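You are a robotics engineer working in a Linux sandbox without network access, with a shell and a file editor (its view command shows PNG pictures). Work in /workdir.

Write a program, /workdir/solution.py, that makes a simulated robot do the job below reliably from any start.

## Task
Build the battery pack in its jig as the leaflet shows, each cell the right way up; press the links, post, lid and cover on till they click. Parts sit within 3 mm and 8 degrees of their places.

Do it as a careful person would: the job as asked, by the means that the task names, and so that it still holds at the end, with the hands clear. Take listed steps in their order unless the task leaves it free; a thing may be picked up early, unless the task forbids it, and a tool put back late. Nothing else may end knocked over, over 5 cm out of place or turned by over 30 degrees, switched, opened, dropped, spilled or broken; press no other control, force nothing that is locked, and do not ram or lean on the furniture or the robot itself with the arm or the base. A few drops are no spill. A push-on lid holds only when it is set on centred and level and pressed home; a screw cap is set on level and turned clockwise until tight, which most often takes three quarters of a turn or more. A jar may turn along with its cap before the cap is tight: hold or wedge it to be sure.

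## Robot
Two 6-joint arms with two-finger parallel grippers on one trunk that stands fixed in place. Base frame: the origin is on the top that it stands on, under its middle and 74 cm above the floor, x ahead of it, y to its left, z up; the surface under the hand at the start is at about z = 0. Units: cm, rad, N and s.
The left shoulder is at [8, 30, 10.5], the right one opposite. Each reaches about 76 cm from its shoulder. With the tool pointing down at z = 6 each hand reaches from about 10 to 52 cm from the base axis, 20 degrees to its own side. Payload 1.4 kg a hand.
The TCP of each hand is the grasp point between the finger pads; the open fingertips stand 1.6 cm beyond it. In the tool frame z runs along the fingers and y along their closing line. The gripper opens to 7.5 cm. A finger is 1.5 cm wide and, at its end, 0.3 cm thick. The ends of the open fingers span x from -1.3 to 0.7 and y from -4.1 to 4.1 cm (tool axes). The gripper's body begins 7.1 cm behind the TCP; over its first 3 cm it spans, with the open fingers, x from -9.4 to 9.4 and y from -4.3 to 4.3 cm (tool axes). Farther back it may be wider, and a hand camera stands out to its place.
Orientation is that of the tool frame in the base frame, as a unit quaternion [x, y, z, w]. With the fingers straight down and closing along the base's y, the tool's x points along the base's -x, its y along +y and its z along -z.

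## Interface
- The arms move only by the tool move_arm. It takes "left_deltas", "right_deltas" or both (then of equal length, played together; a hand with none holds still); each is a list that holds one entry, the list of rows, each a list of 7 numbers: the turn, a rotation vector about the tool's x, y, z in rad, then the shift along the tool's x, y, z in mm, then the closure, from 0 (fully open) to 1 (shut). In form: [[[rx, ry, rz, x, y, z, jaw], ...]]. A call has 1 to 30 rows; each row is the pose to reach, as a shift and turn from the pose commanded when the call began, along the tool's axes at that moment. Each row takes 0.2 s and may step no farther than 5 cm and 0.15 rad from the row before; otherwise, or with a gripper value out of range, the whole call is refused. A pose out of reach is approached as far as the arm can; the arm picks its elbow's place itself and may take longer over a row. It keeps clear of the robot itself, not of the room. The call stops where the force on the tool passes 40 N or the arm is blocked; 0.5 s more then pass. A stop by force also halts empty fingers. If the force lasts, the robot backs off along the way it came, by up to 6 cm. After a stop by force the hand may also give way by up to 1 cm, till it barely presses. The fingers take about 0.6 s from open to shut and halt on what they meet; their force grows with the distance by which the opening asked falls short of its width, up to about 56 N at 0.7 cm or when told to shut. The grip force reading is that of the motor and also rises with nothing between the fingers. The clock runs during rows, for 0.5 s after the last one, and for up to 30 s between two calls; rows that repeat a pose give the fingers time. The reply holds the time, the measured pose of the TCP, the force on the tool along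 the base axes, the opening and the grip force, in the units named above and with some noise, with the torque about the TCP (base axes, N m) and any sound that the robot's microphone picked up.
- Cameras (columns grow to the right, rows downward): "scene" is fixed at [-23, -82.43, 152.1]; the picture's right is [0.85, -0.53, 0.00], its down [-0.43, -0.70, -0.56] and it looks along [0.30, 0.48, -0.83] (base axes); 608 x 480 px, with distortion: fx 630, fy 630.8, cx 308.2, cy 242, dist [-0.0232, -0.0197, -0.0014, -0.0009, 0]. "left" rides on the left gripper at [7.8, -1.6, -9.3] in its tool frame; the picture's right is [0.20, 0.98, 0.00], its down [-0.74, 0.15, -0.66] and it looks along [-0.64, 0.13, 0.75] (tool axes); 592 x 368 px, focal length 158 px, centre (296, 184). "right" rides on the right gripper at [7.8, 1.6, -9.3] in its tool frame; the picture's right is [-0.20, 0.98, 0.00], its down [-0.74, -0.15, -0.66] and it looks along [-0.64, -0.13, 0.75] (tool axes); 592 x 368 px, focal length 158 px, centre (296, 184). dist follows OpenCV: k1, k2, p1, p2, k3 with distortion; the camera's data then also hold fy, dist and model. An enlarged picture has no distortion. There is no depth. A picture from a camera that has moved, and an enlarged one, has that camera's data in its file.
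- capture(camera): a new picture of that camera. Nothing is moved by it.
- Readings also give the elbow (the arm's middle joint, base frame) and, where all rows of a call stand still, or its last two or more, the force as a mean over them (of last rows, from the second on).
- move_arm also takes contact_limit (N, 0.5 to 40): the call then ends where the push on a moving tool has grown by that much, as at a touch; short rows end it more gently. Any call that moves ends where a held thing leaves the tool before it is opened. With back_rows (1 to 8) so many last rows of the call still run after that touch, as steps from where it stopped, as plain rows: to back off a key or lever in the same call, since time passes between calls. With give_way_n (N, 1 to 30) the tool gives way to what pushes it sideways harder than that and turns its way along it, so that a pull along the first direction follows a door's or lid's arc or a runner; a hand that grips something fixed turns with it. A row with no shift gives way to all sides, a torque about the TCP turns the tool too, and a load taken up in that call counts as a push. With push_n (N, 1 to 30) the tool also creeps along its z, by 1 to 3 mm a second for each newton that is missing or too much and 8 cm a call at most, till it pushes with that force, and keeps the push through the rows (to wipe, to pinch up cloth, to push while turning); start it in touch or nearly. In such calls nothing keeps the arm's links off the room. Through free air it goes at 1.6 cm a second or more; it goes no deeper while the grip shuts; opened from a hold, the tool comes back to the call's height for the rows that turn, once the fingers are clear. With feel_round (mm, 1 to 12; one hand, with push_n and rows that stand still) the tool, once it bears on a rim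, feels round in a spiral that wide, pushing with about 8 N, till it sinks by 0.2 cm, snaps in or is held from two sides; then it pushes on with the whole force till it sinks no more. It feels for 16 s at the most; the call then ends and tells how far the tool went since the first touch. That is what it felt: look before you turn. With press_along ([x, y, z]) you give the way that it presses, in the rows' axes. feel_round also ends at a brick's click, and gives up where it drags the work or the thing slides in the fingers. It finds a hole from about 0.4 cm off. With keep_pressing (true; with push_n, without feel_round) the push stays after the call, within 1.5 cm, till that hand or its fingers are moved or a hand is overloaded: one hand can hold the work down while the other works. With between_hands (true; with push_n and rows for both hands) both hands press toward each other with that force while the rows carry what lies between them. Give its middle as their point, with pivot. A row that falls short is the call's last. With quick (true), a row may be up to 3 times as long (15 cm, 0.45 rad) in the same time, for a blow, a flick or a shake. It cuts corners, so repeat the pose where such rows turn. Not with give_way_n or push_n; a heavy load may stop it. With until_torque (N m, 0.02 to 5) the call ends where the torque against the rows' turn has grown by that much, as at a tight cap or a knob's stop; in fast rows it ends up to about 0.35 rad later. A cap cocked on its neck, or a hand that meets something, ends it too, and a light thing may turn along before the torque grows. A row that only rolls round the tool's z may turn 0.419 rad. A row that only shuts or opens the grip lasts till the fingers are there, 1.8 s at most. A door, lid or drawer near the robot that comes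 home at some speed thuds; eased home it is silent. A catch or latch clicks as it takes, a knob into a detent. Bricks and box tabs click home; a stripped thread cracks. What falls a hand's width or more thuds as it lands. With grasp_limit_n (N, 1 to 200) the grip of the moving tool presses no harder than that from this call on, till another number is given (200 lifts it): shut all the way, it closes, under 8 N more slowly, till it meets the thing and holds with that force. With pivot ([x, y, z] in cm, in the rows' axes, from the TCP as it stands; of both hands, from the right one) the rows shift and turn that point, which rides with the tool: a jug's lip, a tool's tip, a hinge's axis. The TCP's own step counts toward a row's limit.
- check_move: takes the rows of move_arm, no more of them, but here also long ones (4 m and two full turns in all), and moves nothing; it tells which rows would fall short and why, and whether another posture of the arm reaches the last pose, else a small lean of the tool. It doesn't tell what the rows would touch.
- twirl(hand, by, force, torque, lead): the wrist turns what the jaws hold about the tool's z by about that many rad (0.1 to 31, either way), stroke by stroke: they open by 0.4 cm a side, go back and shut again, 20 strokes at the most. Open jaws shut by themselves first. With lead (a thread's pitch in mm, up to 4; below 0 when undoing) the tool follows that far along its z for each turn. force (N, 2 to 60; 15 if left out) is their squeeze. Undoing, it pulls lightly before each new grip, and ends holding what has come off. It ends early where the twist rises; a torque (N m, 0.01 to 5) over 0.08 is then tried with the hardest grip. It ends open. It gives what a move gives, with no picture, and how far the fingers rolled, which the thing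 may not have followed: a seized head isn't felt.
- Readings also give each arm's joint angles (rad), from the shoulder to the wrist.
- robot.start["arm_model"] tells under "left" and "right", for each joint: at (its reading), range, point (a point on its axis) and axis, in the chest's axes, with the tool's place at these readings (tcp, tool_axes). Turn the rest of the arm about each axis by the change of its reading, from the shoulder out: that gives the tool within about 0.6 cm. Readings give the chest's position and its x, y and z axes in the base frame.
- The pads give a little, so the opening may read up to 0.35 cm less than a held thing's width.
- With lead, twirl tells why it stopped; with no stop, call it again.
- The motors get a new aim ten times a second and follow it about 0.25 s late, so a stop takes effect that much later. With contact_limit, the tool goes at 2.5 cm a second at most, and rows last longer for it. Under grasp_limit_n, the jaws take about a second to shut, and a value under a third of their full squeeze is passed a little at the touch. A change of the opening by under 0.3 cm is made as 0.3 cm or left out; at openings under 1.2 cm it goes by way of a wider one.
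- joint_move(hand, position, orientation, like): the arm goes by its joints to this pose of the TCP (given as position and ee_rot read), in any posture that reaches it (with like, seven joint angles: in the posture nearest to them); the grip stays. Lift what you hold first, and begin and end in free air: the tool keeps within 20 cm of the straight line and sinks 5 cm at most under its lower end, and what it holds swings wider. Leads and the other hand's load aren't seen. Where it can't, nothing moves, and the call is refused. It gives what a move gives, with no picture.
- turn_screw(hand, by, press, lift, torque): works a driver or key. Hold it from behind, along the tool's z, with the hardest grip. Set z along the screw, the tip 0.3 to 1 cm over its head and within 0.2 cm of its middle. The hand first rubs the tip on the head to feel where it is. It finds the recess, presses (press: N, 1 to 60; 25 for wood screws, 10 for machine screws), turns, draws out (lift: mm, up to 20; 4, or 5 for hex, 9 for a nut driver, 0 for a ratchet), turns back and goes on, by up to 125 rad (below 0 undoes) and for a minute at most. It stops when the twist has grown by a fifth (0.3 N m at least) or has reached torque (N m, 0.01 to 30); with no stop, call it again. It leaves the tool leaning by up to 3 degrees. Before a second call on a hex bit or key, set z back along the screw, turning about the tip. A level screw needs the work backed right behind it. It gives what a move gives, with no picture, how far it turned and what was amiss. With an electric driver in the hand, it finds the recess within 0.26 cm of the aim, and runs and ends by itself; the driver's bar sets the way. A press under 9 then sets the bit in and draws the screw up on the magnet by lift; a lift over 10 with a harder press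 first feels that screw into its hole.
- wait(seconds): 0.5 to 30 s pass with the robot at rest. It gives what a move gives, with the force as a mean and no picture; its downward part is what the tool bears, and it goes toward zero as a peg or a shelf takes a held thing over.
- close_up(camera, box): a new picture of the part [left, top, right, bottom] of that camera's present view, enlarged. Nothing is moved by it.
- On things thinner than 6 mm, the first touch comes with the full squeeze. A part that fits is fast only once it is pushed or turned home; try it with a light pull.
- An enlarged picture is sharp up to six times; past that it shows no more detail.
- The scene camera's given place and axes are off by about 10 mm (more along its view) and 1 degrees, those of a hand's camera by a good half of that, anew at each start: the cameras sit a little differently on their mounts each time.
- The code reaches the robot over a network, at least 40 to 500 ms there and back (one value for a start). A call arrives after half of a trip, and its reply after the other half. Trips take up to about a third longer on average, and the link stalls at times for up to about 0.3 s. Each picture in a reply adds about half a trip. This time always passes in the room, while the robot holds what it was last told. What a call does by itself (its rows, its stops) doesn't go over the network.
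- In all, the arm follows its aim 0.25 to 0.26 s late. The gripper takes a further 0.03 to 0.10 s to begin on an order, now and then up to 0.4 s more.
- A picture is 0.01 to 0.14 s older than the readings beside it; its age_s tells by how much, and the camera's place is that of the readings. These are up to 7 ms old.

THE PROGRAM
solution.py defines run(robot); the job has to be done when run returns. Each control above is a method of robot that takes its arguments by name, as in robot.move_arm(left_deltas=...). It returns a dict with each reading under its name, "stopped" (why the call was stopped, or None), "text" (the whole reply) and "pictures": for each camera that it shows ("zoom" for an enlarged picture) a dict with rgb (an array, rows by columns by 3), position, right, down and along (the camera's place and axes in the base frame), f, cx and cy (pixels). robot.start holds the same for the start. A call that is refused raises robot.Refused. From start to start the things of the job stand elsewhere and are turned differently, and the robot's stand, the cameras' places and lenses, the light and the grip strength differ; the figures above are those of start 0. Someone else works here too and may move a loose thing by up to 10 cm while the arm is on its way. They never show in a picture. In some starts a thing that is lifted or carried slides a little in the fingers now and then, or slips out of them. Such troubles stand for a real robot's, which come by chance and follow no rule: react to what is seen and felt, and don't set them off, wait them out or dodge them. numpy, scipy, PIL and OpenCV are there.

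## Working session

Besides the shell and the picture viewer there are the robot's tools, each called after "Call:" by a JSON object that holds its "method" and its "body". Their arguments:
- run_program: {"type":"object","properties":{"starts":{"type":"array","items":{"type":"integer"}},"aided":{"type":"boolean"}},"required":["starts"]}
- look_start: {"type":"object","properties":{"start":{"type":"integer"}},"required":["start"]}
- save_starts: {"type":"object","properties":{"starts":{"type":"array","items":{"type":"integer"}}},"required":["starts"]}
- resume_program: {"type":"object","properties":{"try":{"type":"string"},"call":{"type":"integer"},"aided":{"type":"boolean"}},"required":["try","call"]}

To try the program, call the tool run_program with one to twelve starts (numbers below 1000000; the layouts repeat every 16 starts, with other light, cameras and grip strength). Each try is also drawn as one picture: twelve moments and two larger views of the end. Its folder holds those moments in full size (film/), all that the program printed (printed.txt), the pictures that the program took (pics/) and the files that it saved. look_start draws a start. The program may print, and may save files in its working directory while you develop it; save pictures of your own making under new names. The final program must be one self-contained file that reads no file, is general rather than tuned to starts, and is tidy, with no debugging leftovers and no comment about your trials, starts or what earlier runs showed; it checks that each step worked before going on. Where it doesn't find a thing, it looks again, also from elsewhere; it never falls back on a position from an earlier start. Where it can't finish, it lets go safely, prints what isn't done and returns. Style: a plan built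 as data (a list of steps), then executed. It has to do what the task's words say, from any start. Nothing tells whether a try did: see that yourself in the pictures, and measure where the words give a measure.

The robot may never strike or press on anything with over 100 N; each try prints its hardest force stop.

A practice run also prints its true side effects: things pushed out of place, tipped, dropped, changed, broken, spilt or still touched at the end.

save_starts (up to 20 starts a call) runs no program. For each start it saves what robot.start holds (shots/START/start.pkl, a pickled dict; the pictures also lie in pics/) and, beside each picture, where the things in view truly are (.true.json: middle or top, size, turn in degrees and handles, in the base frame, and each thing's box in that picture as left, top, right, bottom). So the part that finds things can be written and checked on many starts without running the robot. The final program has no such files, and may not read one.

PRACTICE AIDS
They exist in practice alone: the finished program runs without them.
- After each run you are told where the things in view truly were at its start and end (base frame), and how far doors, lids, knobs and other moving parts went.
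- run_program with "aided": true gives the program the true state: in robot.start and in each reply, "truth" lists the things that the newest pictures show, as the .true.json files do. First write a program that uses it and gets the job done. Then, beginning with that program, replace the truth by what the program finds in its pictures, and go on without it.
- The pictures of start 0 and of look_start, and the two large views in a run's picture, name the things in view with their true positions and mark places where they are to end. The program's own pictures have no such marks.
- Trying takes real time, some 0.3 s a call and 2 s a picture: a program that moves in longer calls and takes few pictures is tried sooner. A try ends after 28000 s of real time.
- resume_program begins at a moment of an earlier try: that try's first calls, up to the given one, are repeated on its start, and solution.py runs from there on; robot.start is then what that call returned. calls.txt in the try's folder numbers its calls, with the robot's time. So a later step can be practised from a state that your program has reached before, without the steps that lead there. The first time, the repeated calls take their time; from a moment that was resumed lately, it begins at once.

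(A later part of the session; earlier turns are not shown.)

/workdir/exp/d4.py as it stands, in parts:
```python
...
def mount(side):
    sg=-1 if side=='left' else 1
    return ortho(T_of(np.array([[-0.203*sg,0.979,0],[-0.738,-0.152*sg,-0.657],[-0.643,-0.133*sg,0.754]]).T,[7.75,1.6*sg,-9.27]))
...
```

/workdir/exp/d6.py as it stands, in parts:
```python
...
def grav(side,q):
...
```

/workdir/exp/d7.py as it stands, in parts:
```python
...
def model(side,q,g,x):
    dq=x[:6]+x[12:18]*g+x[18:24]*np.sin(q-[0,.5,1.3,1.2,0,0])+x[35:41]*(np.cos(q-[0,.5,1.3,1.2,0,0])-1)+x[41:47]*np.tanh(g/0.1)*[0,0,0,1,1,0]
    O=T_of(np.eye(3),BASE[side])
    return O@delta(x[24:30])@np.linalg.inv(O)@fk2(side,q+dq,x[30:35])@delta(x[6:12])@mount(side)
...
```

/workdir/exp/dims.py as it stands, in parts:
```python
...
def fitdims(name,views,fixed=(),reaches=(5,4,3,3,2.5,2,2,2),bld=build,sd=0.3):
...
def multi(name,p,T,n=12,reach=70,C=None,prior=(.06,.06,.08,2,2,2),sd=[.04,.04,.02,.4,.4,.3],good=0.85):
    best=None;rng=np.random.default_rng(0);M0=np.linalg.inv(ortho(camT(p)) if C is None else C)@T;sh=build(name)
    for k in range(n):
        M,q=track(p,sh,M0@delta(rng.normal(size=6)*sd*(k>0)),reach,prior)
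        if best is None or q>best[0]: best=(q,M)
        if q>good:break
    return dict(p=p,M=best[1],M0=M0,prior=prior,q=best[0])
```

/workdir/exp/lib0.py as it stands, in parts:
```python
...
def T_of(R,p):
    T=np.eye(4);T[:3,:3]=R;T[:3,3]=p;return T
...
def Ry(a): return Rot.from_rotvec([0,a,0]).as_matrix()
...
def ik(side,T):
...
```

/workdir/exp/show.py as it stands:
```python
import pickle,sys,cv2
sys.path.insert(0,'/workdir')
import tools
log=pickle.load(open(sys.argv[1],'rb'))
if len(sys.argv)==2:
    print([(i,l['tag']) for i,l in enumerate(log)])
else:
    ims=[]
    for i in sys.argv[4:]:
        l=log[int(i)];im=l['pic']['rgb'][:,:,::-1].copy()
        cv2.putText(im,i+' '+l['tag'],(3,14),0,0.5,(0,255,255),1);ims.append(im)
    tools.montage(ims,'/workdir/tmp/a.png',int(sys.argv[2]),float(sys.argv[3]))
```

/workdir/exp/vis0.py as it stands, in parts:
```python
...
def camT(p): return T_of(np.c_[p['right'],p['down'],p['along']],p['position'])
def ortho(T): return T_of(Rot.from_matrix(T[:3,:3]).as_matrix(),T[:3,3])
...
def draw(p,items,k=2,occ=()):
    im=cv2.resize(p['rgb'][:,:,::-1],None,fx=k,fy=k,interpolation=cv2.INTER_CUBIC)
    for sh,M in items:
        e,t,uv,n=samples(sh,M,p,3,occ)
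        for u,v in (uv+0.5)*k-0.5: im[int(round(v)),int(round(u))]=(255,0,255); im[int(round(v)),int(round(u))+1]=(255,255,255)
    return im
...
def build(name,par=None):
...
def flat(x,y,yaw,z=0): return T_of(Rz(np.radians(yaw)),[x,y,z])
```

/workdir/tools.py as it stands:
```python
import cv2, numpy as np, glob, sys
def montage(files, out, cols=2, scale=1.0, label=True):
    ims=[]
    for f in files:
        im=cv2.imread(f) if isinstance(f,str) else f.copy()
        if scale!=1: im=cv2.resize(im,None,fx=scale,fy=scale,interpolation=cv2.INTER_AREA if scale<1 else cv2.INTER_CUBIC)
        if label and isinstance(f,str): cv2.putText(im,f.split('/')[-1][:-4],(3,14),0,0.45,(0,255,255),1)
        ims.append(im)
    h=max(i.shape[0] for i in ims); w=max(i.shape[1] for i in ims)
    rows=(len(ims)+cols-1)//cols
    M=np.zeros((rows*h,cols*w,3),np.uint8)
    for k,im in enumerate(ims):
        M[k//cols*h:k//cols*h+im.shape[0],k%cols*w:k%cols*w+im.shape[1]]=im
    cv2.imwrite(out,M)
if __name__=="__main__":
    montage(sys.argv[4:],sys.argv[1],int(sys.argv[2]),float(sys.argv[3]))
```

Call:
{"method": "run_program", "body": {"starts": [10,26], "aided": true}}

```text
start 10: the program ran to its end; ended at 155 s after 61 calls; force stops 0; side effects: none; picture: runs/011_start10/film.png
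truly, at the start (base frame, cm): pack base middle [41.9, 9.4, 2.7], turned -91.0 degrees; green cell middle [25.1, 34.9, 2.5], turned -81.0 degrees; green cell middle [26.4, 26.6, 2.5], turned -81.0 degrees; green cell middle [25.8, 30.7, 2.5], turned -81.0 degrees; green cell middle [27.1, 22.4, 2.5], turned -81.0 degrees; green cell middle [27.7, 18.3, 2.5], turned -81.0 degrees; green cell middle [30.5, 35.7, 2.5], turned -81.0 degrees; green cell middle [42.6, 29.7, 2.2], turned 28.0 degrees; green cell middle [31.1, 31.6, 2.5], turned -81.0 degrees; green cell middle [38.7, 23.5, 2.2], turned -111.0 degrees; green cell middle [33.1, 19.1, 2.5], turned -81.0 degrees; heat sensor middle [45.2, -10.9, 2.4], turned -81.0 degrees; cell link middle [34.1, -13.5, 0.5], turned 123.0 degrees; cell link middle [23.4, -13.0, 0.5], turned -7.0 degrees; cell link middle [12.5, -4.1, 0.5], turned 0.0 degrees; cell link middle [21.0, -28.1, 0.5], turned -179.0 degrees
truly, at the end (base frame, cm): pack base middle [41.9, 9.4, 2.7], turned -91.0 degrees; green cell middle [25.1, 34.9, 2.5], turned -81.0 degrees; green cell middle [26.4, 26.6, 2.5], turned -81.0 degrees; green cell middle [25.8, 30.7, 2.5], turned -81.0 degrees; green cell middle [27.1, 22.4, 2.5], turned -81.0 degrees; green cell middle [27.7, 18.3, 2.5], turned -81.0 degrees; green cell middle [30.5, 35.7, 2.5], turned -81.0 degrees; green cell middle [42.6, 29.7, 2.2], turned 28.0 degrees; green cell middle [31.1, 31.6, 2.5], turned -81.0 degrees; green cell middle [38.7, 23.5, 2.2], turned -111.0 degrees; green cell middle [33.1, 19.1, 2.5], turned -81.0 degrees; heat sensor middle [45.2, -10.9, 2.4], turned -81.0 degrees; cell link middle [34.1, -13.5, 0.5], turned 123.0 degrees; cell link middle [23.4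, -13.0, 0.5], turned -7.0 degrees; cell link middle [12.5, -4.1, 0.5], turned 0.0 degrees; cell link middle [21.0, -28.1, 0.5], turned -179.0 degrees
STOP stopped in row 12 (right hand): the force on the tool changed by as much as was asked; the commanded pose now lies on the row's line, as far along as the tool got

start 26: the program ran to its end; ended at 137 s after 61 calls; force stops 0; side effects: none; picture: runs/011_start26/film.png
truly, at the start (base frame, cm): pack base middle [41.9, 9.4, 2.7], turned -91.0 degrees; green cell middle [25.1, 34.9, 2.5], turned -81.0 degrees; green cell middle [26.4, 26.6, 2.5], turned -81.0 degrees; green cell middle [25.8, 30.7, 2.5], turned -81.0 degrees; green cell middle [27.1, 22.4, 2.5], turned -81.0 degrees; green cell middle [27.7, 18.3, 2.5], turned -81.0 degrees; green cell middle [30.5, 35.7, 2.5], turned -81.0 degrees; green cell middle [42.6, 29.7, 2.2], turned 28.0 degrees; green cell middle [31.1, 31.6, 2.5], turned -81.0 degrees; green cell middle [38.7, 23.5, 2.2], turned -111.0 degrees; green cell middle [33.1, 19.1, 2.5], turned -81.0 degrees; heat sensor middle [45.2, -10.9, 2.4], turned -81.0 degrees; cell link middle [34.1, -13.5, 0.5], turned 123.0 degrees; cell link middle [23.4, -13.0, 0.5], turned -7.0 degrees; cell link middle [12.5, -4.1, 0.5], turned 0.0 degrees; cell link middle [21.0, -28.1, 0.5], turned -179.0 degrees
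truly, at the end (base frame, cm): pack base middle [41.9, 9.4, 2.7], turned -91.0 degrees; green cell middle [25.1, 34.9, 2.5], turned -81.0 degrees; green cell middle [26.4, 26.6, 2.5], turned -81.0 degrees; green cell middle [25.8, 30.7, 2.5], turned -81.0 degrees; green cell middle [27.1, 22.4, 2.5], turned -81.0 degrees; green cell middle [27.7, 18.3, 2.5], turned -81.0 degrees; green cell middle [30.5, 35.7, 2.5], turned -81.0 degrees; green cell middle [42.6, 29.7, 2.2], turned 28.0 degrees; green cell middle [31.1, 31.6, 2.5], turned -81.0 degrees; green cell middle [38.7, 23.5, 2.2], turned -111.0 degrees; green cell middle [33.1, 19.1, 2.5], turned -81.0 degrees; heat sensor middle [45.2, -10.9, 2.4], turned -81.0 degrees; cell link middle [34.1, -13.5, 0.5], turned 123.0 degrees; cell link middle [12.5, -4.1, 0.5], turned 0.0 degrees; cell link middle [21.0, -28.1, 0.5], turned -179.0 degrees; terminal post middle [28.0, -35.3, 1.0], turned 90.0 degrees
STOP stopped in row 12 (right hand): the force on the tool changed by as much as was asked; the commanded pose now lies on the row's line, as far along as the tool got
```

```bash
cd /workdir; for d in $(ls -d runs/* | tail -2); do echo $d; cat $d/out.txt; done
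```

```text
runs/011_start10
plain mean [-0.28 -0.31  2.05  0.2  -0.05 -0.07] sd [0.84 0.85 1.33 0.04 0.04 0.06] q [-2.34 -1.75 -5.99  6.86  3.58  1.05] [2.22 3.43 6.14 4.39 0.72 3.14]
dither mean [-0.51  0.25 -1.06  0.04  0.28 -0.04] sd [0.67 0.31 0.87 0.08 0.22 0.05] q [ 0.27  2.95  0.3   1.69  0.75 -0.9 ] [1.25 2.47 2.78 2.68 1.39 1.01]
dither slow mean [-0.03 -0.03 -1.64  0.08  0.28  0.06] sd [0.12 0.29 0.94 0.13 0.1  0.13] q [-0.58  4.75 -0.24  0.33  1.41  1.61] [0.69 1.79 1.56 1.91 2.35 2.07]
dither long mean [-0.1  -0.12 -0.59  0.06  0.16  0.07] sd [0.31 0.33 0.59 0.05 0.06 0.08] q [-0.66  2.38 -1.04  1.53  1.11  1.87] [0.51 1.3  2.31 1.9  0.83 1.66]
approach3 mean [ 0.08  1.18  1.1   0.35 -0.01  0.32] sd [0.1  0.5  0.62 0.15 0.12 0.13] q [ 0.88 -0.39 -4.47  4.63  6.03  4.63] [1.2  2.24 2.97 3.09 2.64 2.54]
approach8 mean [0.09 1.45 0.29 0.47 0.14 0.4 ] sd [0.27 0.41 1.64 0.15 0.2  0.17] q [ 0.81  2.26 -5.17  5.41  8.12  6.13] [1.   3.77 4.48 3.61 2.58 3.4 ]
desc [0.81 0.97 0.9  0.28 0.31 0.53]
desc [ 0.28  0.88 -0.6   0.31  0.53  0.53] [  0.71   9.88 -12.07  11.5    5.42   8.63] [0.2, 1.0, 0.5]
desc [ 0.21  1.19 -0.5   0.31  0.53  0.53] [  1.47   9.52 -11.91  11.7    5.43   7.87] [1.0, 0.9, 0.9]
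desc [ 0.21  0.6  -0.2   0.18  0.44  0.53] [  0.96   7.73 -10.34  10.24   3.15   8.36] [1.6, 1.1, 0.5]
desc [-0.05  1.03  0.1   0.18  0.44  0.53] [ 2.01  6.51 -9.67 10.78  3.16  7.31] [0.6, 1.5, 0.7]
desc [0.42 0.85 0.1  0.16 0.32 0.53] [ 1.68  6.4  -9.76  8.99  2.86  7.64] [1.1, 1.3, 0.6]
desc [0.78 0.83 1.   0.26 0.19 0.53] [  0.96   5.3  -12.14  10.22   4.54   8.36] [0.9, 1.6, 0.8]
wait [0.69 0.78 1.   0.26 0.19 0.53]
t: 136.8
left_position: [39.79, 29.64, 11.93]
left_ee_rot: [-0.001, 1.0, -0.003, -0.005]
left_ft_force: [0.7, -0.2, -0.3]
left_torque: [0.01, -0.01, 0.01]
left_finger_gap: 7.51
left_grip_force: 0.0
left_joint angles: [0.007, 0.442, 0.0, 1.309, 1.403, 1.566, 0.009]
left_elbow: [19.3, 29.92, 34.41]
right_position: [36.06, -21.97, 1.64]
right_ee_rot: [-0.003, 1.0, -0.001, 0.002]
right_ft_force: [0.2, 0.2, -0.1]
right_torque: [0.0, -0.01, 0.0]
right_finger_gap: 0.0
right_grip_force: 44.3
right_joint angles: [0.23, 0.382, 0.0, 1.806, 0.949, 1.573, 0.225]
right_elbow: [17.6, -27.3, 35.0]
right joints allow a turn about the tool's z of: [1.92, -2.443]
chest position: [-0.01, 0.01, 10.5]
chest axes: [[1.0, 0.0, 0.0], [0.0, 1.0, 0.0], [0.0, 0.0, 1.0]]
stopped in row 12 (right hand): the force on the tool changed by as much as was asked; the commanded pose now lies on the row's line, as far along as the tool got
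press 2.5 [ 0.19 -0.05 -0.2   0.    0.    0.  ] [-2.4, -0.2, 0.1] [-1.74, -0.58, 1.22] None
press 5.0 [ 0.19 -0.05 -0.3   0.    0.    0.  ] [-1.3, 0.2, 2.7] [-1.61, -0.5, 2.4] None
press 7.5 [ 0.24  0.15 -0.3   0.11 -0.03  0.  ] [-0.2, 0.2, 3.4] [-0.96, -0.52, 4.01] None
press 10.0 [ 0.27 -0.17 -0.4   0.11 -0.03 -0.11] [0.0, 0.7, 5.2] [-1.07, 0.17, 6.1] None
press 12.5 [ 0.19  0.37 -0.5   0.11 -0.03  0.  ] [1.3, 0.0, 7.9] [1.44, 0.33, 8.52] None
press 15.0 [ 0.02  0.51 -0.6   0.11 -0.03  0.  ] [1.7, 0.9, 9.3] [1.63, 0.16, 9.48] None
press 17.5 [ 0.02  0.51 -0.7   0.11 -0.03  0.  ] [1.9, 0.6, 11.5] [1.93, 0.32, 12.21] None
press 20.0 [ 0.    0.   -0.7   0.11 -0.03  0.  ] [2.6, 0.1, 12.8] [2.3, 0.51, 13.29] None
[-4.65  0.77 -5.8   0.08  1.39 -0.12]
t: 153.3
left_position: [39.79, 29.64, 11.93]
left_ee_rot: [-0.001, 1.0, -0.003, -0.005]
left_ft_force: [0.5, -0.7, 0.9]
left_mean force: [0.02, 0.19, 0.13]
left_torque: [-0.01, -0.01, -0.03]
left_finger_gap: 7.51
left_grip_force: 0.0
left_joint angles: [0.007, 0.442, 0.0, 1.309, 1.403, 1.566, 0.009]
left_elbow: [19.3, 29.92, 34.41]
right_position: [36.08, -21.86, 1.54]
right_ee_rot: [-0.001, 1.0, 0.001, 0.007]
right_ft_force: [1.8, -0.7, 17.2]
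right_mean force: [1.74, 0.11, 11.99]
right_torque: [-0.07, 0.05, 0.03]
right_finger_gap: 0.0
right_grip_force: 44.3
right_joint angles: [0.232, 0.375, 0.0, 1.819, 0.934, 1.573, 0.23]
right_elbow: [17.41, -27.29, 35.09]
right joints allow a turn about the tool's z of: [1.92, -2.443]
chest position: [-0.01, 0.01, 10.5]
chest axes: [[1.0, 0.0, 0.0002], [0.0, 1.0, -0.0001], [-0.0002, 0.0001, 1.0]] [ 0.44  1.03 -1.    0.1  -0.61 -0.23]
[ -3.19  -0.49 -27.    -0.04   0.83  -0.  ]
runs/011_start26
plain mean [-0.91 -0.62  1.19  0.19 -0.16 -0.31] sd [0.92 0.84 1.37 0.04 0.1  0.08] q [-3.33 -6.26  4.09 -0.68  3.28 -2.05] [1.92 3.93 4.94 3.26 0.77 3.14]
dither mean [ 0.28 -0.1  -0.38  0.01  0.04  0.07] sd [0.73 0.35 1.3  0.06 0.29 0.06] q [-0.18  1.73 -1.05 -0.02  0.1   1.43] [0.97 2.24 3.03 1.29 1.04 1.08]
dither slow mean [ 0.42 -0.41 -0.78 -0.01  0.08 -0.05] sd [0.41 0.4  0.42 0.08 0.16 0.1 ] q [-1.02  3.35 -1.83 -0.15 -0.13  0.13] [1.36 1.95 1.63 2.63 1.32 2.23]
dither long mean [ 0.04 -0.39 -0.47 -0.06  0.14 -0.01] sd [0.6  0.29 1.16 0.08 0.08 0.04] q [-0.57  2.81 -1.96  1.66 -0.97  0.41] [0.7  1.95 4.91 3.24 1.39 0.77]
approach3 mean [0.12 0.99 1.03 0.38 0.08 0.41] sd [0.6  0.62 1.2  0.09 0.1  0.06] q [ 0.31  1.3  -6.64  6.72  6.61  6.87] [1.49 2.44 6.81 4.23 1.51 1.85]
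approach8 mean [0.49 1.43 0.97 0.35 0.01 0.49] sd [0.3  0.3  1.88 0.08 0.28 0.15] q [ 1.72  1.38 -6.62  5.35  6.09  6.9 ] [1.31 4.19 3.66 4.14 1.37 1.68]
desc [-0.18  1.42 -1.5   0.18  0.44  0.37]
desc [-0.02  1.17 -1.2   0.18  0.44  0.37] [ 2.12  7.11 -5.43  5.93  3.17  4.39] [1.5, 1.4, 1.0]
desc [ 0.41  1.43 -0.7   0.16  0.32  0.37] [ 2.89  6.91 -7.34  6.07  2.88  3.61] [2.4, 3.9, 2.0]
desc [ 0.28  0.88 -0.5   0.16  0.32  0.37] [ 1.53  6.32 -7.23  6.55  2.87  4.97] [1.0, 1.7, 1.0]
desc [ 0.68  1.37 -0.7   0.16  0.32  0.37] [ 2.72  8.08 -9.14  6.69  2.88  3.78] [1.2, 2.3, 1.3]
desc [ 0.59  0.95 -0.2   0.13  0.1   0.28] [ 1.82  3.65 -4.81  2.84  2.28  3.14] [0.8, 0.7, 1.6]
desc [ 0.07  1.22 -0.8   0.13  0.1   0.37] [ 2.61  1.43  0.95 -0.71  2.28  3.88] [1.3, 3.1, 1.1]
wait [ 0.02  1.3  -0.8   0.26  0.19  0.37]
t: 122.5
left_position: [39.83, 29.64, 11.95]
left_ee_rot: [-0.001, 1.0, -0.003, -0.005]
left_ft_force: [-0.3, 1.6, -0.3]
left_torque: [-0.01, -0.03, -0.02]
left_finger_gap: 7.5
left_grip_force: 0.0
left_joint angles: [0.007, 0.443, 0.0, 1.306, 1.403, 1.566, 0.009]
left_elbow: [19.32, 29.9, 34.39]
right_position: [35.96, -21.93, 1.64]
right_ee_rot: [-0.003, 1.0, -0.003, 0.0]
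right_ft_force: [-1.9, 0.3, 0.5]
right_torque: [-0.01, 0.03, 0.02]
right_finger_gap: 0.0
right_grip_force: 44.6
right_joint angles: [0.234, 0.384, 0.0, 1.805, 0.955, 1.576, 0.229]
right_elbow: [17.59, -27.28, 34.99]
right joints allow a turn about the tool's z of: [1.92, -2.443]
chest position: [-0.01, -0.03, 10.5]
chest axes: [[1.0, 0.0, 0.0], [0.0, 1.0, 0.0], [0.0, 0.0, 1.0]]
stopped in row 12 (right hand): the force on the tool changed by as much as was asked; the commanded pose now lies on the row's line, as far along as the tool got
press 2.5 [ 0.78 -0.18  0.    0.06 -0.25  0.  ] [0.9, 0.1, 1.2] [0.67, 0.21, 1.58] None
press 5.0 [ 0.82  0.01  0.    0.06 -0.25  0.  ] [0.7, -0.2, 1.9] [-0.05, 0.39, 2.72] None
press 7.5 [ 0.87  0.21 -0.1   0.06 -0.25  0.  ] [1.3, 0.8, 4.4] [0.83, 0.37, 4.58] None
press 10.0 [ 0.85  0.11 -0.2   0.06 -0.25  0.  ] [1.0, 0.8, 5.7] [1.28, 0.38, 7.22] None
press 12.5 [ 0.88 -0.2  -0.3   0.06 -0.25  0.  ] [2.3, 1.6, 7.5] [2.36, 0.45, 8.92] None
press 15.0 [ 0.85 -0.3  -0.4   0.06 -0.25 -0.11] [2.4, 1.3, 9.7] [2.98, 0.57, 10.16] None
press 17.5 [ 0.8  -0.08 -0.5   0.03 -0.36  0.  ] [2.2, 0.7, 11.6] [2.11, 1.06, 11.54] None
press 20.0 [ 0.76 -0.28 -0.5   0.12 -0.5  -0.11] [2.4, 0.1, 12.0] [1.93, 0.52, 12.77] None
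[-3.34 -0.25 -4.6   0.18  0.78 -0.12]
t: 136.1
left_position: [39.83, 29.64, 11.95]
left_ee_rot: [-0.001, 1.0, -0.003, -0.005]
left_ft_force: [0.1, -0.4, -0.1]
left_mean force: [0.14, -0.04, -0.04]
left_torque: [0.02, 0.01, -0.01]
left_finger_gap: 7.5
left_grip_force: 0.1
left_joint angles: [0.007, 0.443, 0.0, 1.306, 1.403, 1.566, 0.009]
left_elbow: [19.32, 29.9, 34.39]
right_position: [36.05, -21.91, 1.51]
right_ee_rot: [-0.002, 1.0, -0.001, 0.006]
right_ft_force: [2.0, 0.7, 17.3]
right_mean force: [1.15, 0.31, 11.49]
right_torque: [-0.02, 0.06, 0.01]
right_finger_gap: 0.0
right_grip_force: 44.5
right_joint angles: [0.232, 0.377, 0.0, 1.817, 0.935, 1.574, 0.229]
right_elbow: [17.41, -27.3, 35.03]
right joints allow a turn about the tool's z of: [1.92, -2.443]
chest position: [-0.01, -0.03, 10.5]
chest axes: [[1.0, 0.0, 0.0002], [0.0, 1.0, -0.0001], [-0.0002, 0.0001, 1.0]] [ 0.92 -0.01 -1.3   0.07 -0.72 -0.11]
[ -1.79  -0.2  -28.5   -0.03   0.36  -0.  ]
```

```bash
cd /workdir; ls -l --time-style=full-iso runs/011_start10 runs/011_start26 | cut -c30-; python3 - <<'E'
import json,glob,collections
S=collections.defaultdict(collections.Counter)
for f in glob.glob('/workdir/shots/*/pics/*.true.json'):
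    for t in json.load(open(f))['things']:
        S[t['name']][(tuple(t.get('size',())),t.get('tilt'),tuple(t.get('foot_top_z',())))]+=1
for k,v in S.items(): print(k,dict(v))
E
cat exp/d6.py
```

```text
168 1970-01-01 00:00:00.000000000 +0000 calls.txt
096 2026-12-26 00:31:27.739555862 +0000 film
188 1970-01-01 00:00:00.000000000 +0000 film.png
222 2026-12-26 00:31:19.359555862 +0000 out.txt
096 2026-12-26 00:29:24.700355569 +0000 pics
168 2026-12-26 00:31:06.387555862 +0000 printed.txt
904 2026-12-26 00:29:24.159482182 +0000 solution.py



163 1970-01-01 00:00:00.000000000 +0000 calls.txt
096 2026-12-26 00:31:16.071555862 +0000 film
314 1970-01-01 00:00:00.000000000 +0000 film.png
219 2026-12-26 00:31:07.763555862 +0000 out.txt
096 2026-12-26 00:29:26.494286789 +0000 pics
168 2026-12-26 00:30:56.399555862 +0000 printed.txt
904 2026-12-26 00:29:25.997553577 +0000 solution.py
pack base {((14.7, 5.6, 5.4), 0, (0.0, 5.4)): 96}
green cell {((2.2, 2.2, 4.3), 0, (0.0, 4.3)): 267, ((2.2, 2.2, 4.3), 180, (0.3, 4.6)): 477, ((2.2, 2.2, 4.3), 0, (0.3, 4.6)): 198, ((2.2, 2.2, 4.3), 0, (0.4, 4.7)): 6}
heat sensor {((0.8, 0.8, 4.2), 0, (0.3, 4.5)): 93}
cell link {((4.4, 1.6, 1.0), 0, (0.0, 1.0)): 369}
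terminal post {((2.0, 4.4, 4.6), 90, (0.0, 2.0)): 24}
pack lid {((14.1, 5.8, 3.6), 0, (0.0, 3.6)): 6}
from dims import *
from d4 import mount
from scipy.optimize import least_squares
obs=pickle.load(open('/workdir/tmp/obs10b.pkl','rb'))
TT=dict(jig=flat(28.3,1.7,-81),base=flat(41.9,9.4,-91)@flat(.375,0,0),rack=flat(29.1,27.0,-81),lid=flat(46.4,-30.2,122))
def grav(side,q):
    # torque of a unit mass at several places, about every joint
    psi,q1,q3,q4,q5,q6=q;a1=math.pi/2-q1;a2=0.2402+a1-q3;a3=a2-q4-0.2402
    T=fk(side,q);G=Rz(-psi)@(xf(T,np.array([-4.0,0,-10]))-BASE[side])
    s=np.array([2,0,0]);e=s+26.4*np.array([math.cos(a1),0,math.sin(a1)]);w=e+25.22*np.array([math.cos(a2),0,math.sin(a2)]);W=w+7.4*np.array([math.cos(a3),0,math.sin(a3)])
    m=[((s+e)/2,1.5),((e+w)/2,1.0),((w+W)/2,0.8),(G,0.8)]
    t1=sum(k*(p-s)[0] for p,k in m);t2=sum(k*(p-e)[0] for p,k in m[1:]);t3=sum(k*(p-w)[0] for p,k in m[2:])
    ax5=np.array([-math.sin(a3),0,math.cos(a3)]);t4=0.8*np.cross(G-W,[0,0,-1])@ax5
    return np.array([0,t1,t2,t3,t4,0])/100*9.81
pre=[]
for l,name,M,q in obs:
    C=ortho(camT(l['pic']));qq=ik(l['side'],C@np.linalg.inv(mount(l['side'])));pre.append((qq,grav(l['side'],qq)))
N=30
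def model(side,q,g,x,mode):
    dq=x[:6].copy()
    if 'g' in mode: dq+=x[12:18]*g
    if 's' in mode: dq+=x[18:24]*(q-[0,.5,1.3,1.2,0,0])
    B=delta(x[24:30]) if 'b' in mode else np.eye(4)
    O=T_of(np.eye(3),BASE[side])
    return O@B@np.linalg.inv(O)@fk(side,q+dq)@delta(x[6:12])@mount(side)
def res(x,mode,show=False):
    out=[]
    for (l,name,M,_),(q,g) in zip(obs,pre):
        side=l['side'];xs=x[:N] if side=='left' else x[N:2*N];k=list(TT).index(name);o=x[2*N+4*k:2*N+4*k+4]
        T=TT[name]@flat(o[0],o[1],o[2],o[3])
        D=true_=model(side,q,g,xs,mode)@M;Rr=Rz(-q[0])
        r=np.r_[Rr@np.degrees(Rot.from_matrix(D[:3,:3]@T[:3,:3].T).as_rotvec()),Rr@(D[:3,3]-T[:3,3])*10];out.append(r/[.2,.2,.2,.6,.6,.6]*(0.3 if l['tag']=='base_h' else 1))
        if show: print(side[0],l['tag'][:6].ljust(6),r,q)
    if show is None: return np.array(out)*[.2,.2,.2,.6,.6,.6]
    return np.r_[np.concatenate(out),x[:2*N]/np.tile(np.r_[[.05]*6,[.01]*3,[.6]*3,[.02]*6,[.03]*6,[.02]*3,[.5]*3],2),x[2*N:]/np.r_[.5,.5,.3,.1,np.tile([.04,.04,.3,.03],3)]]
if __name__=='__main__':
  for mode in ('','g','s','b','gb','gsb'):
    s=least_squares(res,np.zeros(2*N+16),loss='soft_l1',args=(mode,),max_nfev=15)
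    print('MODE',mode,'cost %.0f'%s.cost,'rms',np.sqrt((res(s.x,mode,None)**2).mean(0)))
    for k in (0,N): x=s.x[k:];print('  dq',np.degrees(x[:6]),'cam',np.degrees(x[6:9]),x[9:12],'g',np.degrees(x[13:17]),'s',x[18:24]*100,'b',np.degrees(x[24:27]),x[27:30])
    print('  ',s.x[2*N:]);np.save('/workdir/tmp/cal10_%s.npy'%mode,s.x)
```

```bash
cd /workdir/exp; cat > d9.py <<'E'
from d7 import *
x=np.load('/workdir/tmp/calx.npy')
def cal(l):
    p=l['pic'];side=l['side'];C=ortho(camT(p));q=ik(side,C@np.linalg.inv(mount(side)))
    return model(side,q,grav(side,q),x[:N] if side=='left' else x[N:2*N])
PAR['lid'].update(L=14.1,W=5.75,r=.93,h=3.6,c=.15,wx=-5.42,wl=2.08,ww=2.64)
def views(name,ids,T,**k): return [multi(name,log[i]['pic'],T,C=cal(log[i]),prior=(.01,.01,.1,.2,.2,.08),sd=[0,0,.05,.1,.1,0],reach=30,**k) for i in ids]
if __name__=='__main__':
    out=[]
    V=views('link',(25,27,29,31),flat(34.1,-13.5,123));print([v['q'] for v in V]);fitdims('link',V,fixed=('L',));out+=[draw(v['p'],[(build('link'),v['M'])],1) for v in V[:3]]
    best=None
    for a in range(0,180,15):
        V=views('cover',(33,),flat(37.5,-5.3,a),n=2)
        if best is None or V[0]['q']>best[0]: best=(V[0]['q'],a,cal(log[33])@V[0]['M'])
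    print(best)
    T=best[2];T=flat(T[0,3],T[1,3],np.degrees(np.arctan2(T[1,0],T[0,0])))
    V=views('cover',(33,35,37,39),T);print([v['q'] for v in V]);fitdims('cover',V,reaches=(9,8,7,6,5,4,3,3,2,2));out+=[draw(v['p'],[(build('cover'),v['M'])],1) for v in V[:3]]
    best=None
    for a in (0,90,180,270):
      for s in (1,-1):
        T=flat(28.0,-35.3,a,1.0)@T_of(Ry(s*np.pi/2),[0,0,0])@flat(0,0,0,-2.3)
        v=multi('post',log[9]['pic'],T,C=cal(log[9]),n=2,reach=30,prior=(.1,.02,.02,.1,.2,.2),sd=[.05,0,0,0,.1,.1])
        print(a,s,v['q'])
    tools.montage(out,'/workdir/tmp/a.png',3)
E
python3 d9.py
```

```text
/workdir/exp/vis0.py:84: RuntimeWarning: Mean of empty slice.
  best=(-1,);c=uv.mean(0)
numpy/_core/_methods.py:136: RuntimeWarning: invalid value encountered in divide
  ret = um.true_divide(
Traceback (most recent call last):
  File "/workdir/exp/d9.py", line 10, in <module>
    V=views('link',(25,27,29,31),flat(34.1,-13.5,123));print([v['q'] for v in V]);fitdims('link',V,fixed=('L',));out+=[draw(v['p'],[(build('link'),v['M'])],1) for v in V[:3]]
  File "/workdir/exp/d9.py", line 7, in views
    def views(name,ids,T,**k): return [multi(name,log[i]['pic'],T,C=cal(log[i]),prior=(.01,.01,.1,.2,.2,.08),sd=[0,0,.05,.1,.1,0],reach=30,**k) for i in ids]
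                                       ~~~~~^^^^^^^^^^^^^^^^^^^^^^^^^^^^^^^^^^^^^^^^^^^^^^^^^^^^^^^^^^^^^^^^^^^^^^^^^^^^^^^^^^^^^^^^^^^^^^^^^^^
  File "/workdir/exp/dims.py", line 63, in multi
    M,q=track(p,sh,M0@delta(rng.normal(size=6)*sd*(k>0)),reach,prior)
        ~~~~~^^^^^^^^^^^^^^^^^^^^^^^^^^^^^^^^^^^^^^^^^^^^^^^^^^^^^^^^
  File "/workdir/exp/vis0.py", line 107, in track
    tgt=coarse(p,uv,n,reach,np.radians([-6,-3,0,3,6]),(0.92,1,1.08))
  File "/workdir/exp/vis0.py", line 90, in coarse
    j=np.unravel_index(S.argmax(),S.shape)
                       ^^^^^^^^
AttributeError: 'int' object has no attribute 'argmax'
```

View /workdir/tmp/a.png

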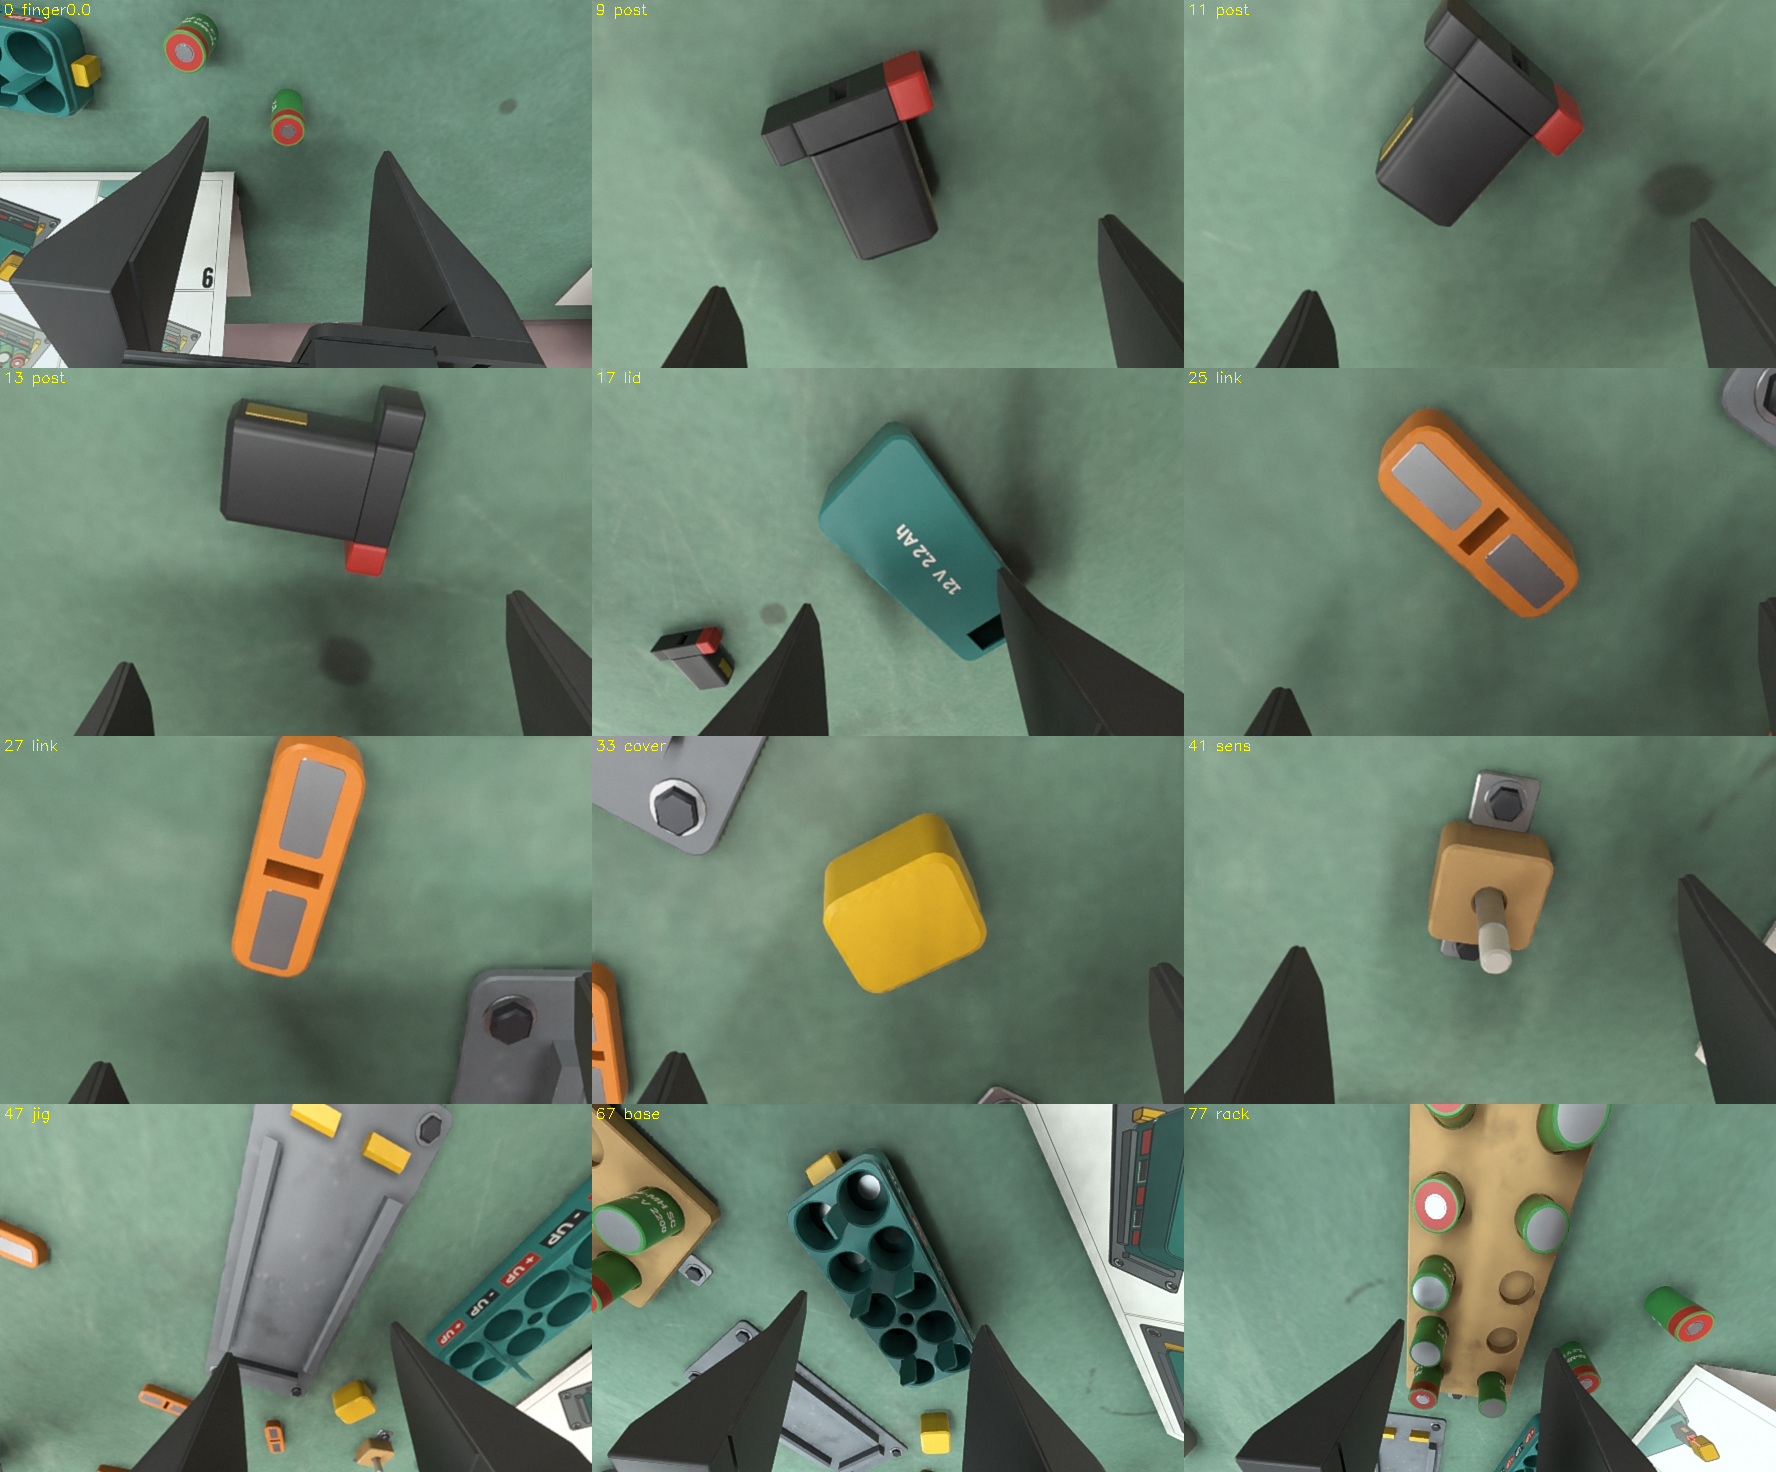

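```bash
cd /workdir/exp; cat > d9b.py <<'E'
from d9 import *
for i in (9,25,27,29,31,33,41,87,89,91):
    l=log[i];C=cal(l);p=l['pic'];d=C[:3,:3]@[(296-p['cx'])/p['f'],(184-p['cy'])/p['f'],1];print(i,l['tag'],C[:3,3]+d*(0.5-C[2,3])/d[2],p['f'])
E
python3 d9b.py
```

```text
9 post [ 28.23 -36.16   0.5 ] 632.4
25 link [ 23.64 -13.6    0.5 ] 793.1
27 link [ 24.43 -12.86   0.5 ] 786.2
29 link [ 24.34 -11.68   0.5 ] 786.5
31 link [ 23.49 -11.06   0.5 ] 786.5
33 cover [37.94 -5.88  0.5 ] 786.2
41 sens [ 45.52 -12.33   0.5 ] 632.4
87 cell [39.08 22.55  0.5 ] 632.4
89 cell [39.77 24.22  0.5 ] 632.4
91 cell [38.59 24.99  0.5 ] 632.4
```

```bash
cd /workdir/exp; sed -i 's/flat(34.1,-13.5,123)/flat(23.4,-13.0,-7)/' d9.py; python3 d9.py 2>&1 | tail -30
```

```text
[0.6638926863670349, 0.6219668388366699, 0.6153324246406555, 0.6127808094024658]
link q [0.95 0.98 0.98 0.98]
   W=1.605(5), r=0.506(9), h=0.933(16), c=0.043(10), sl=0.313(5), sw=1.073(11), p0=0.403(3), p1=1.995(5), pw=0.796(3)
(0.7761194109916687, 165, array([[-0.92, -0.39, -0.01, 37.84],
       [ 0.39, -0.92, -0.  , -5.21],
       [-0.01, -0.01,  1.  , -0.12],
       [ 0.  ,  0.  ,  0.  ,  1.  ]]))
[0.7761194109916687, 0.6906474828720093, 0.4965035021305084, 0.6666666865348816]
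cover q [0.98 1.   0.99 1.  ]
   L=2.536(10), W=3.138(11), r=0.535(11), h=2.220(212), c=0.130(212)
0 1 0.19072817265987396
0 -1 0.32796818017959595
90 1 0.48910951614379883
90 -1 0.7596266865730286
180 1 0.3134995698928833
180 -1 0.12698909640312195
270 1 0.7249568104743958
270 -1 0.3850627839565277
```

```bash
cd /workdir/exp; cat > d10.py <<'E'
from d9 import *
out=[]
T=flat(28.0,-35.3,90,1.0)@T_of(Ry(-np.pi/2),[0,0,0])@flat(0,0,0,-2.3)
V=[multi('post',log[i]['pic'],T,C=cal(log[i]),n=6,reach=30,prior=(.1,.01,.01,.08,.2,.2),sd=[.03,0,0,0,.1,.1]) for i in (9,11,13,15)]
print([v['q'] for v in V]);fitdims('post',V,fixed=('fw',),reaches=(7,6,5,4,3,3,2,2));out+=[draw(v['p'],[(build('post'),v['M'])],1) for v in V[:4]]
V=views('cell',(87,89,91),flat(38.7,23.5,0));print([v['q'] for v in V]);fitdims('cell',V,fixed=('r',));out+=[draw(v['p'],[(build('cell'),v['M'])],1) for v in V[:2]]
print([(cal(log[i])@v['M'])[:3,3] for i,v in zip((87,89,91),V)])
V=views('block',(41,43,45),flat(45.2,-10.9,-81));print([v['q'] for v in V]);fitdims('block',V,fixed=(),reaches=(7,6,5,4,3,3,2,2))
W=[dict(v,M=v['M']@flat(0,0,0,.3),M0=v['M']@flat(0,0,0,.3),prior=(.005,.005,.005,.02,.02,.01)) for v in V];fitdims('sens',W,reaches=(7,6,5,4,3,3,2,2))
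out+=[draw(v['p'],[(build('block'),v['M']),(build('sens'),w['M'])],1) for v,w in zip(V,W)]
tools.montage(out,'/workdir/tmp/a.png',3)
E
python3 d10.py 2>&1 | tail -30
```

```text
[0.6185505390167236, 0.67203688621521, 0.6595776081085205, 0.6295256614685059]
post q [0.85 0.86 0.74 0.92]
   T=2.046(53), W=2.609(13), r=0.440(41), h=4.564(16), fh=0.936(14), ft=1.967(50), fr=0.241(35), rx=1.282(9), c=0.161(18)
[0.8618854880332947, 0.8646020293235779, 0.9165613651275635]
cell q [0.88 0.89 0.9 ]
   h=4.311(42), c=0.049(15), r1=0.961(5), r0=0.455(6), b0=3.376(45)
[array([38.67, 23.39,  0.08]), array([38.67, 23.45,  0.05]), array([38.7 , 23.42,  0.03])]
[0.7984963059425354, 0.7049891948699951, 0.7202513217926025]
block q [0.79 0.9  0.79]
   L=3.240(11), r=0.421(15), h=1.415(16), bx=2.516(9), br=0.472(6), bz=0.531(21), hr=0.477(7), tl=3.217(13), tw=1.756(16), th=0.072(23)
sens q [0.99 0.92 0.9 ]
   r=0.405(4), h=4.158(213), w0=2.856(28), c=0.102(213)
```

View /workdir/tmp/a.png

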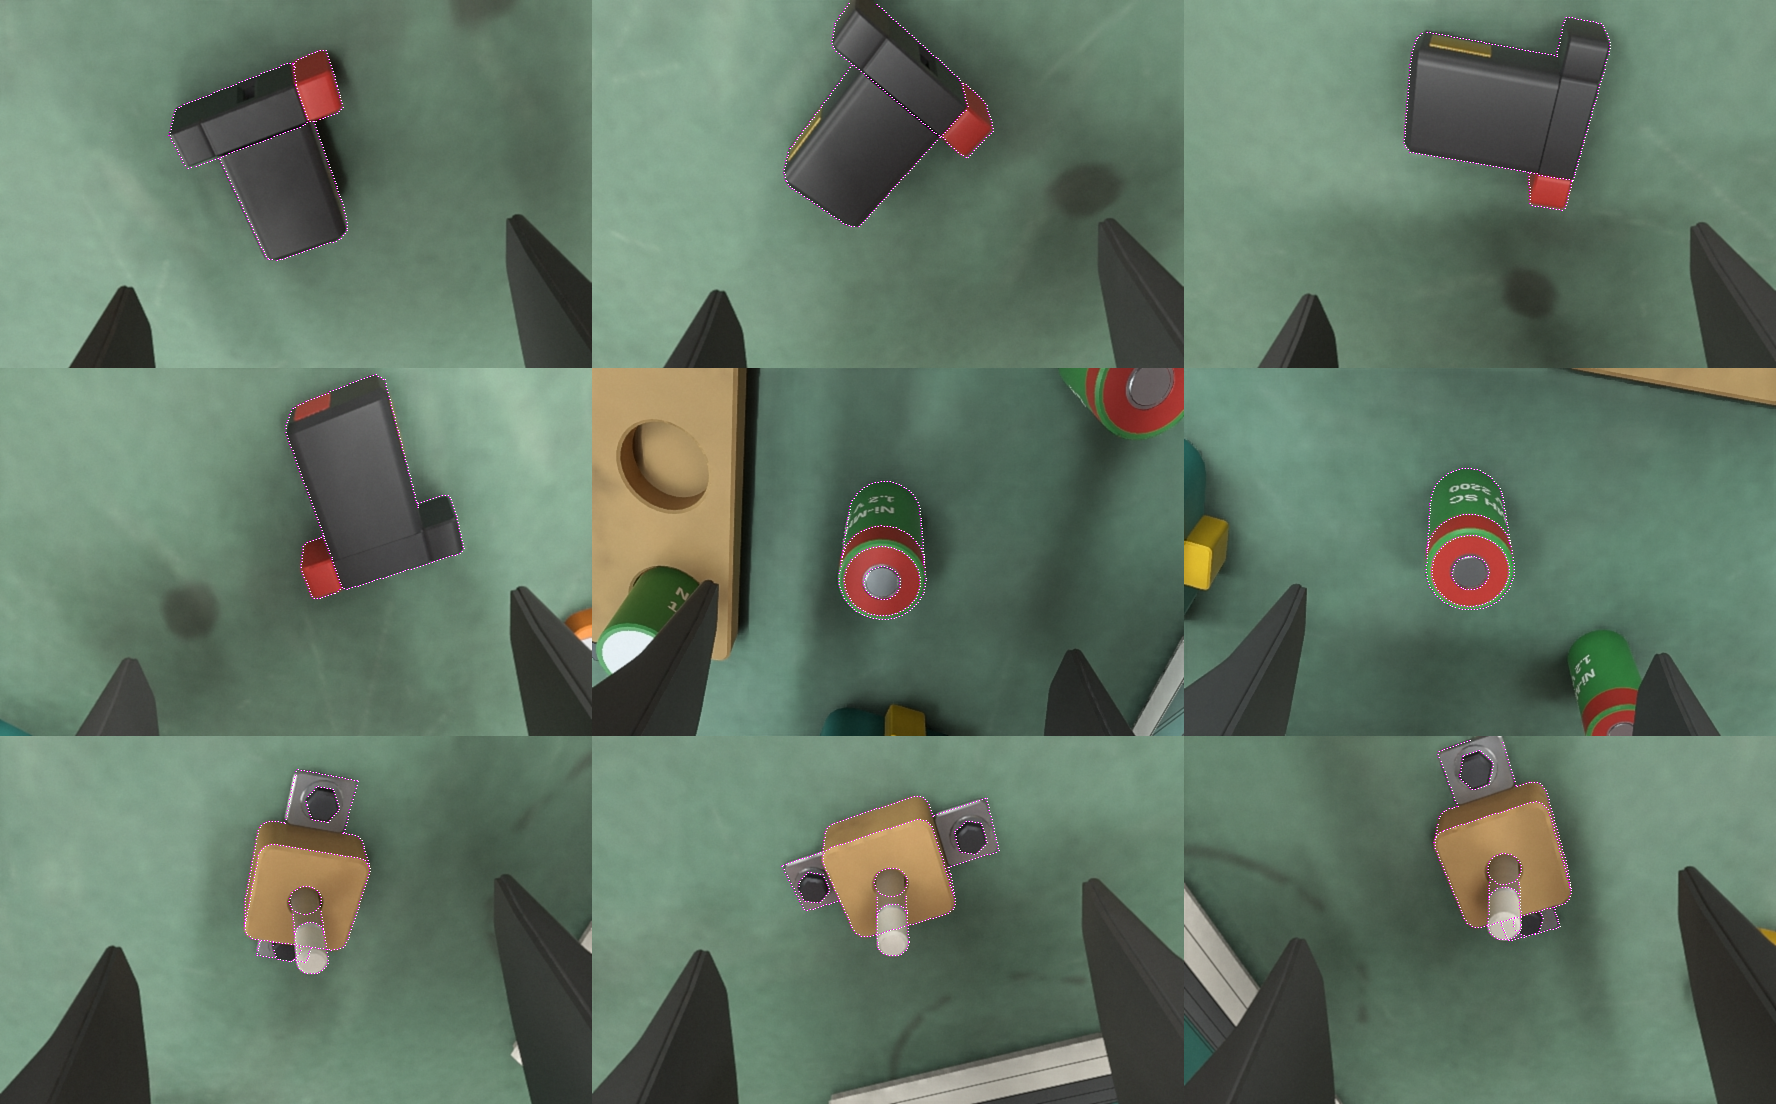

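```bash
cd /workdir; python3 - <<'E'
import pickle
for f in ('runs/006_start10/log.pkl','runs/009_start10/log.pkl'):
    log=pickle.load(open(f,'rb'))
    print([(i,l['tag'],l['cam'],l['side'],round(l['pic']['f']),l['read'][l['side']+'_finger_gap']) for i,l in enumerate(log[:12])])
E
python3 exp/show.py runs/006_start10/log.pkl 3 1 0 1 2 3 4 5
```

```text
[(0, 'finger0.0', 'left', 'left', 316, 7.51), (1, 'finger0.5', 'left', 'left', 316, 3.8), (2, 'finger1.0', 'left', 'left', 316, 0.0), (3, 'fingerfull', 'left', 'left', 158, 0.0), (4, 'finger0.0', 'right', 'right', 316, 7.51), (5, 'finger0.5', 'right', 'right', 316, 3.8), (6, 'finger1.0', 'right', 'right', 316, 0.0), (7, 'fingerfull', 'right', 'right', 158, 0.0), (8, 'post_full', 'right', 'right', 158, 7.47), (9, 'post', 'right', 'right', 632, 7.47), (10, 'post_full', 'right', 'right', 158, 7.47), (11, 'post', 'right', 'right', 632, 7.47)]
[(0, 'fing', 'scene', 'right', 2436, 7.51), (1, 'fing', 'scene', 'right', 2436, 0.0), (2, 'hand', 'scene', 'right', 1001, 0.0), (3, 'fing', 'scene', 'right', 2437, 7.49), (4, 'fing', 'scene', 'right', 2437, 0.0), (5, 'hand', 'scene', 'right', 1001, 0.0), (6, 'fing', 'scene', 'right', 2436, 7.51), (7, 'fing', 'scene', 'right', 2436, 0.0), (8, 'hand', 'scene', 'right', 1001, 0.0)]
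```

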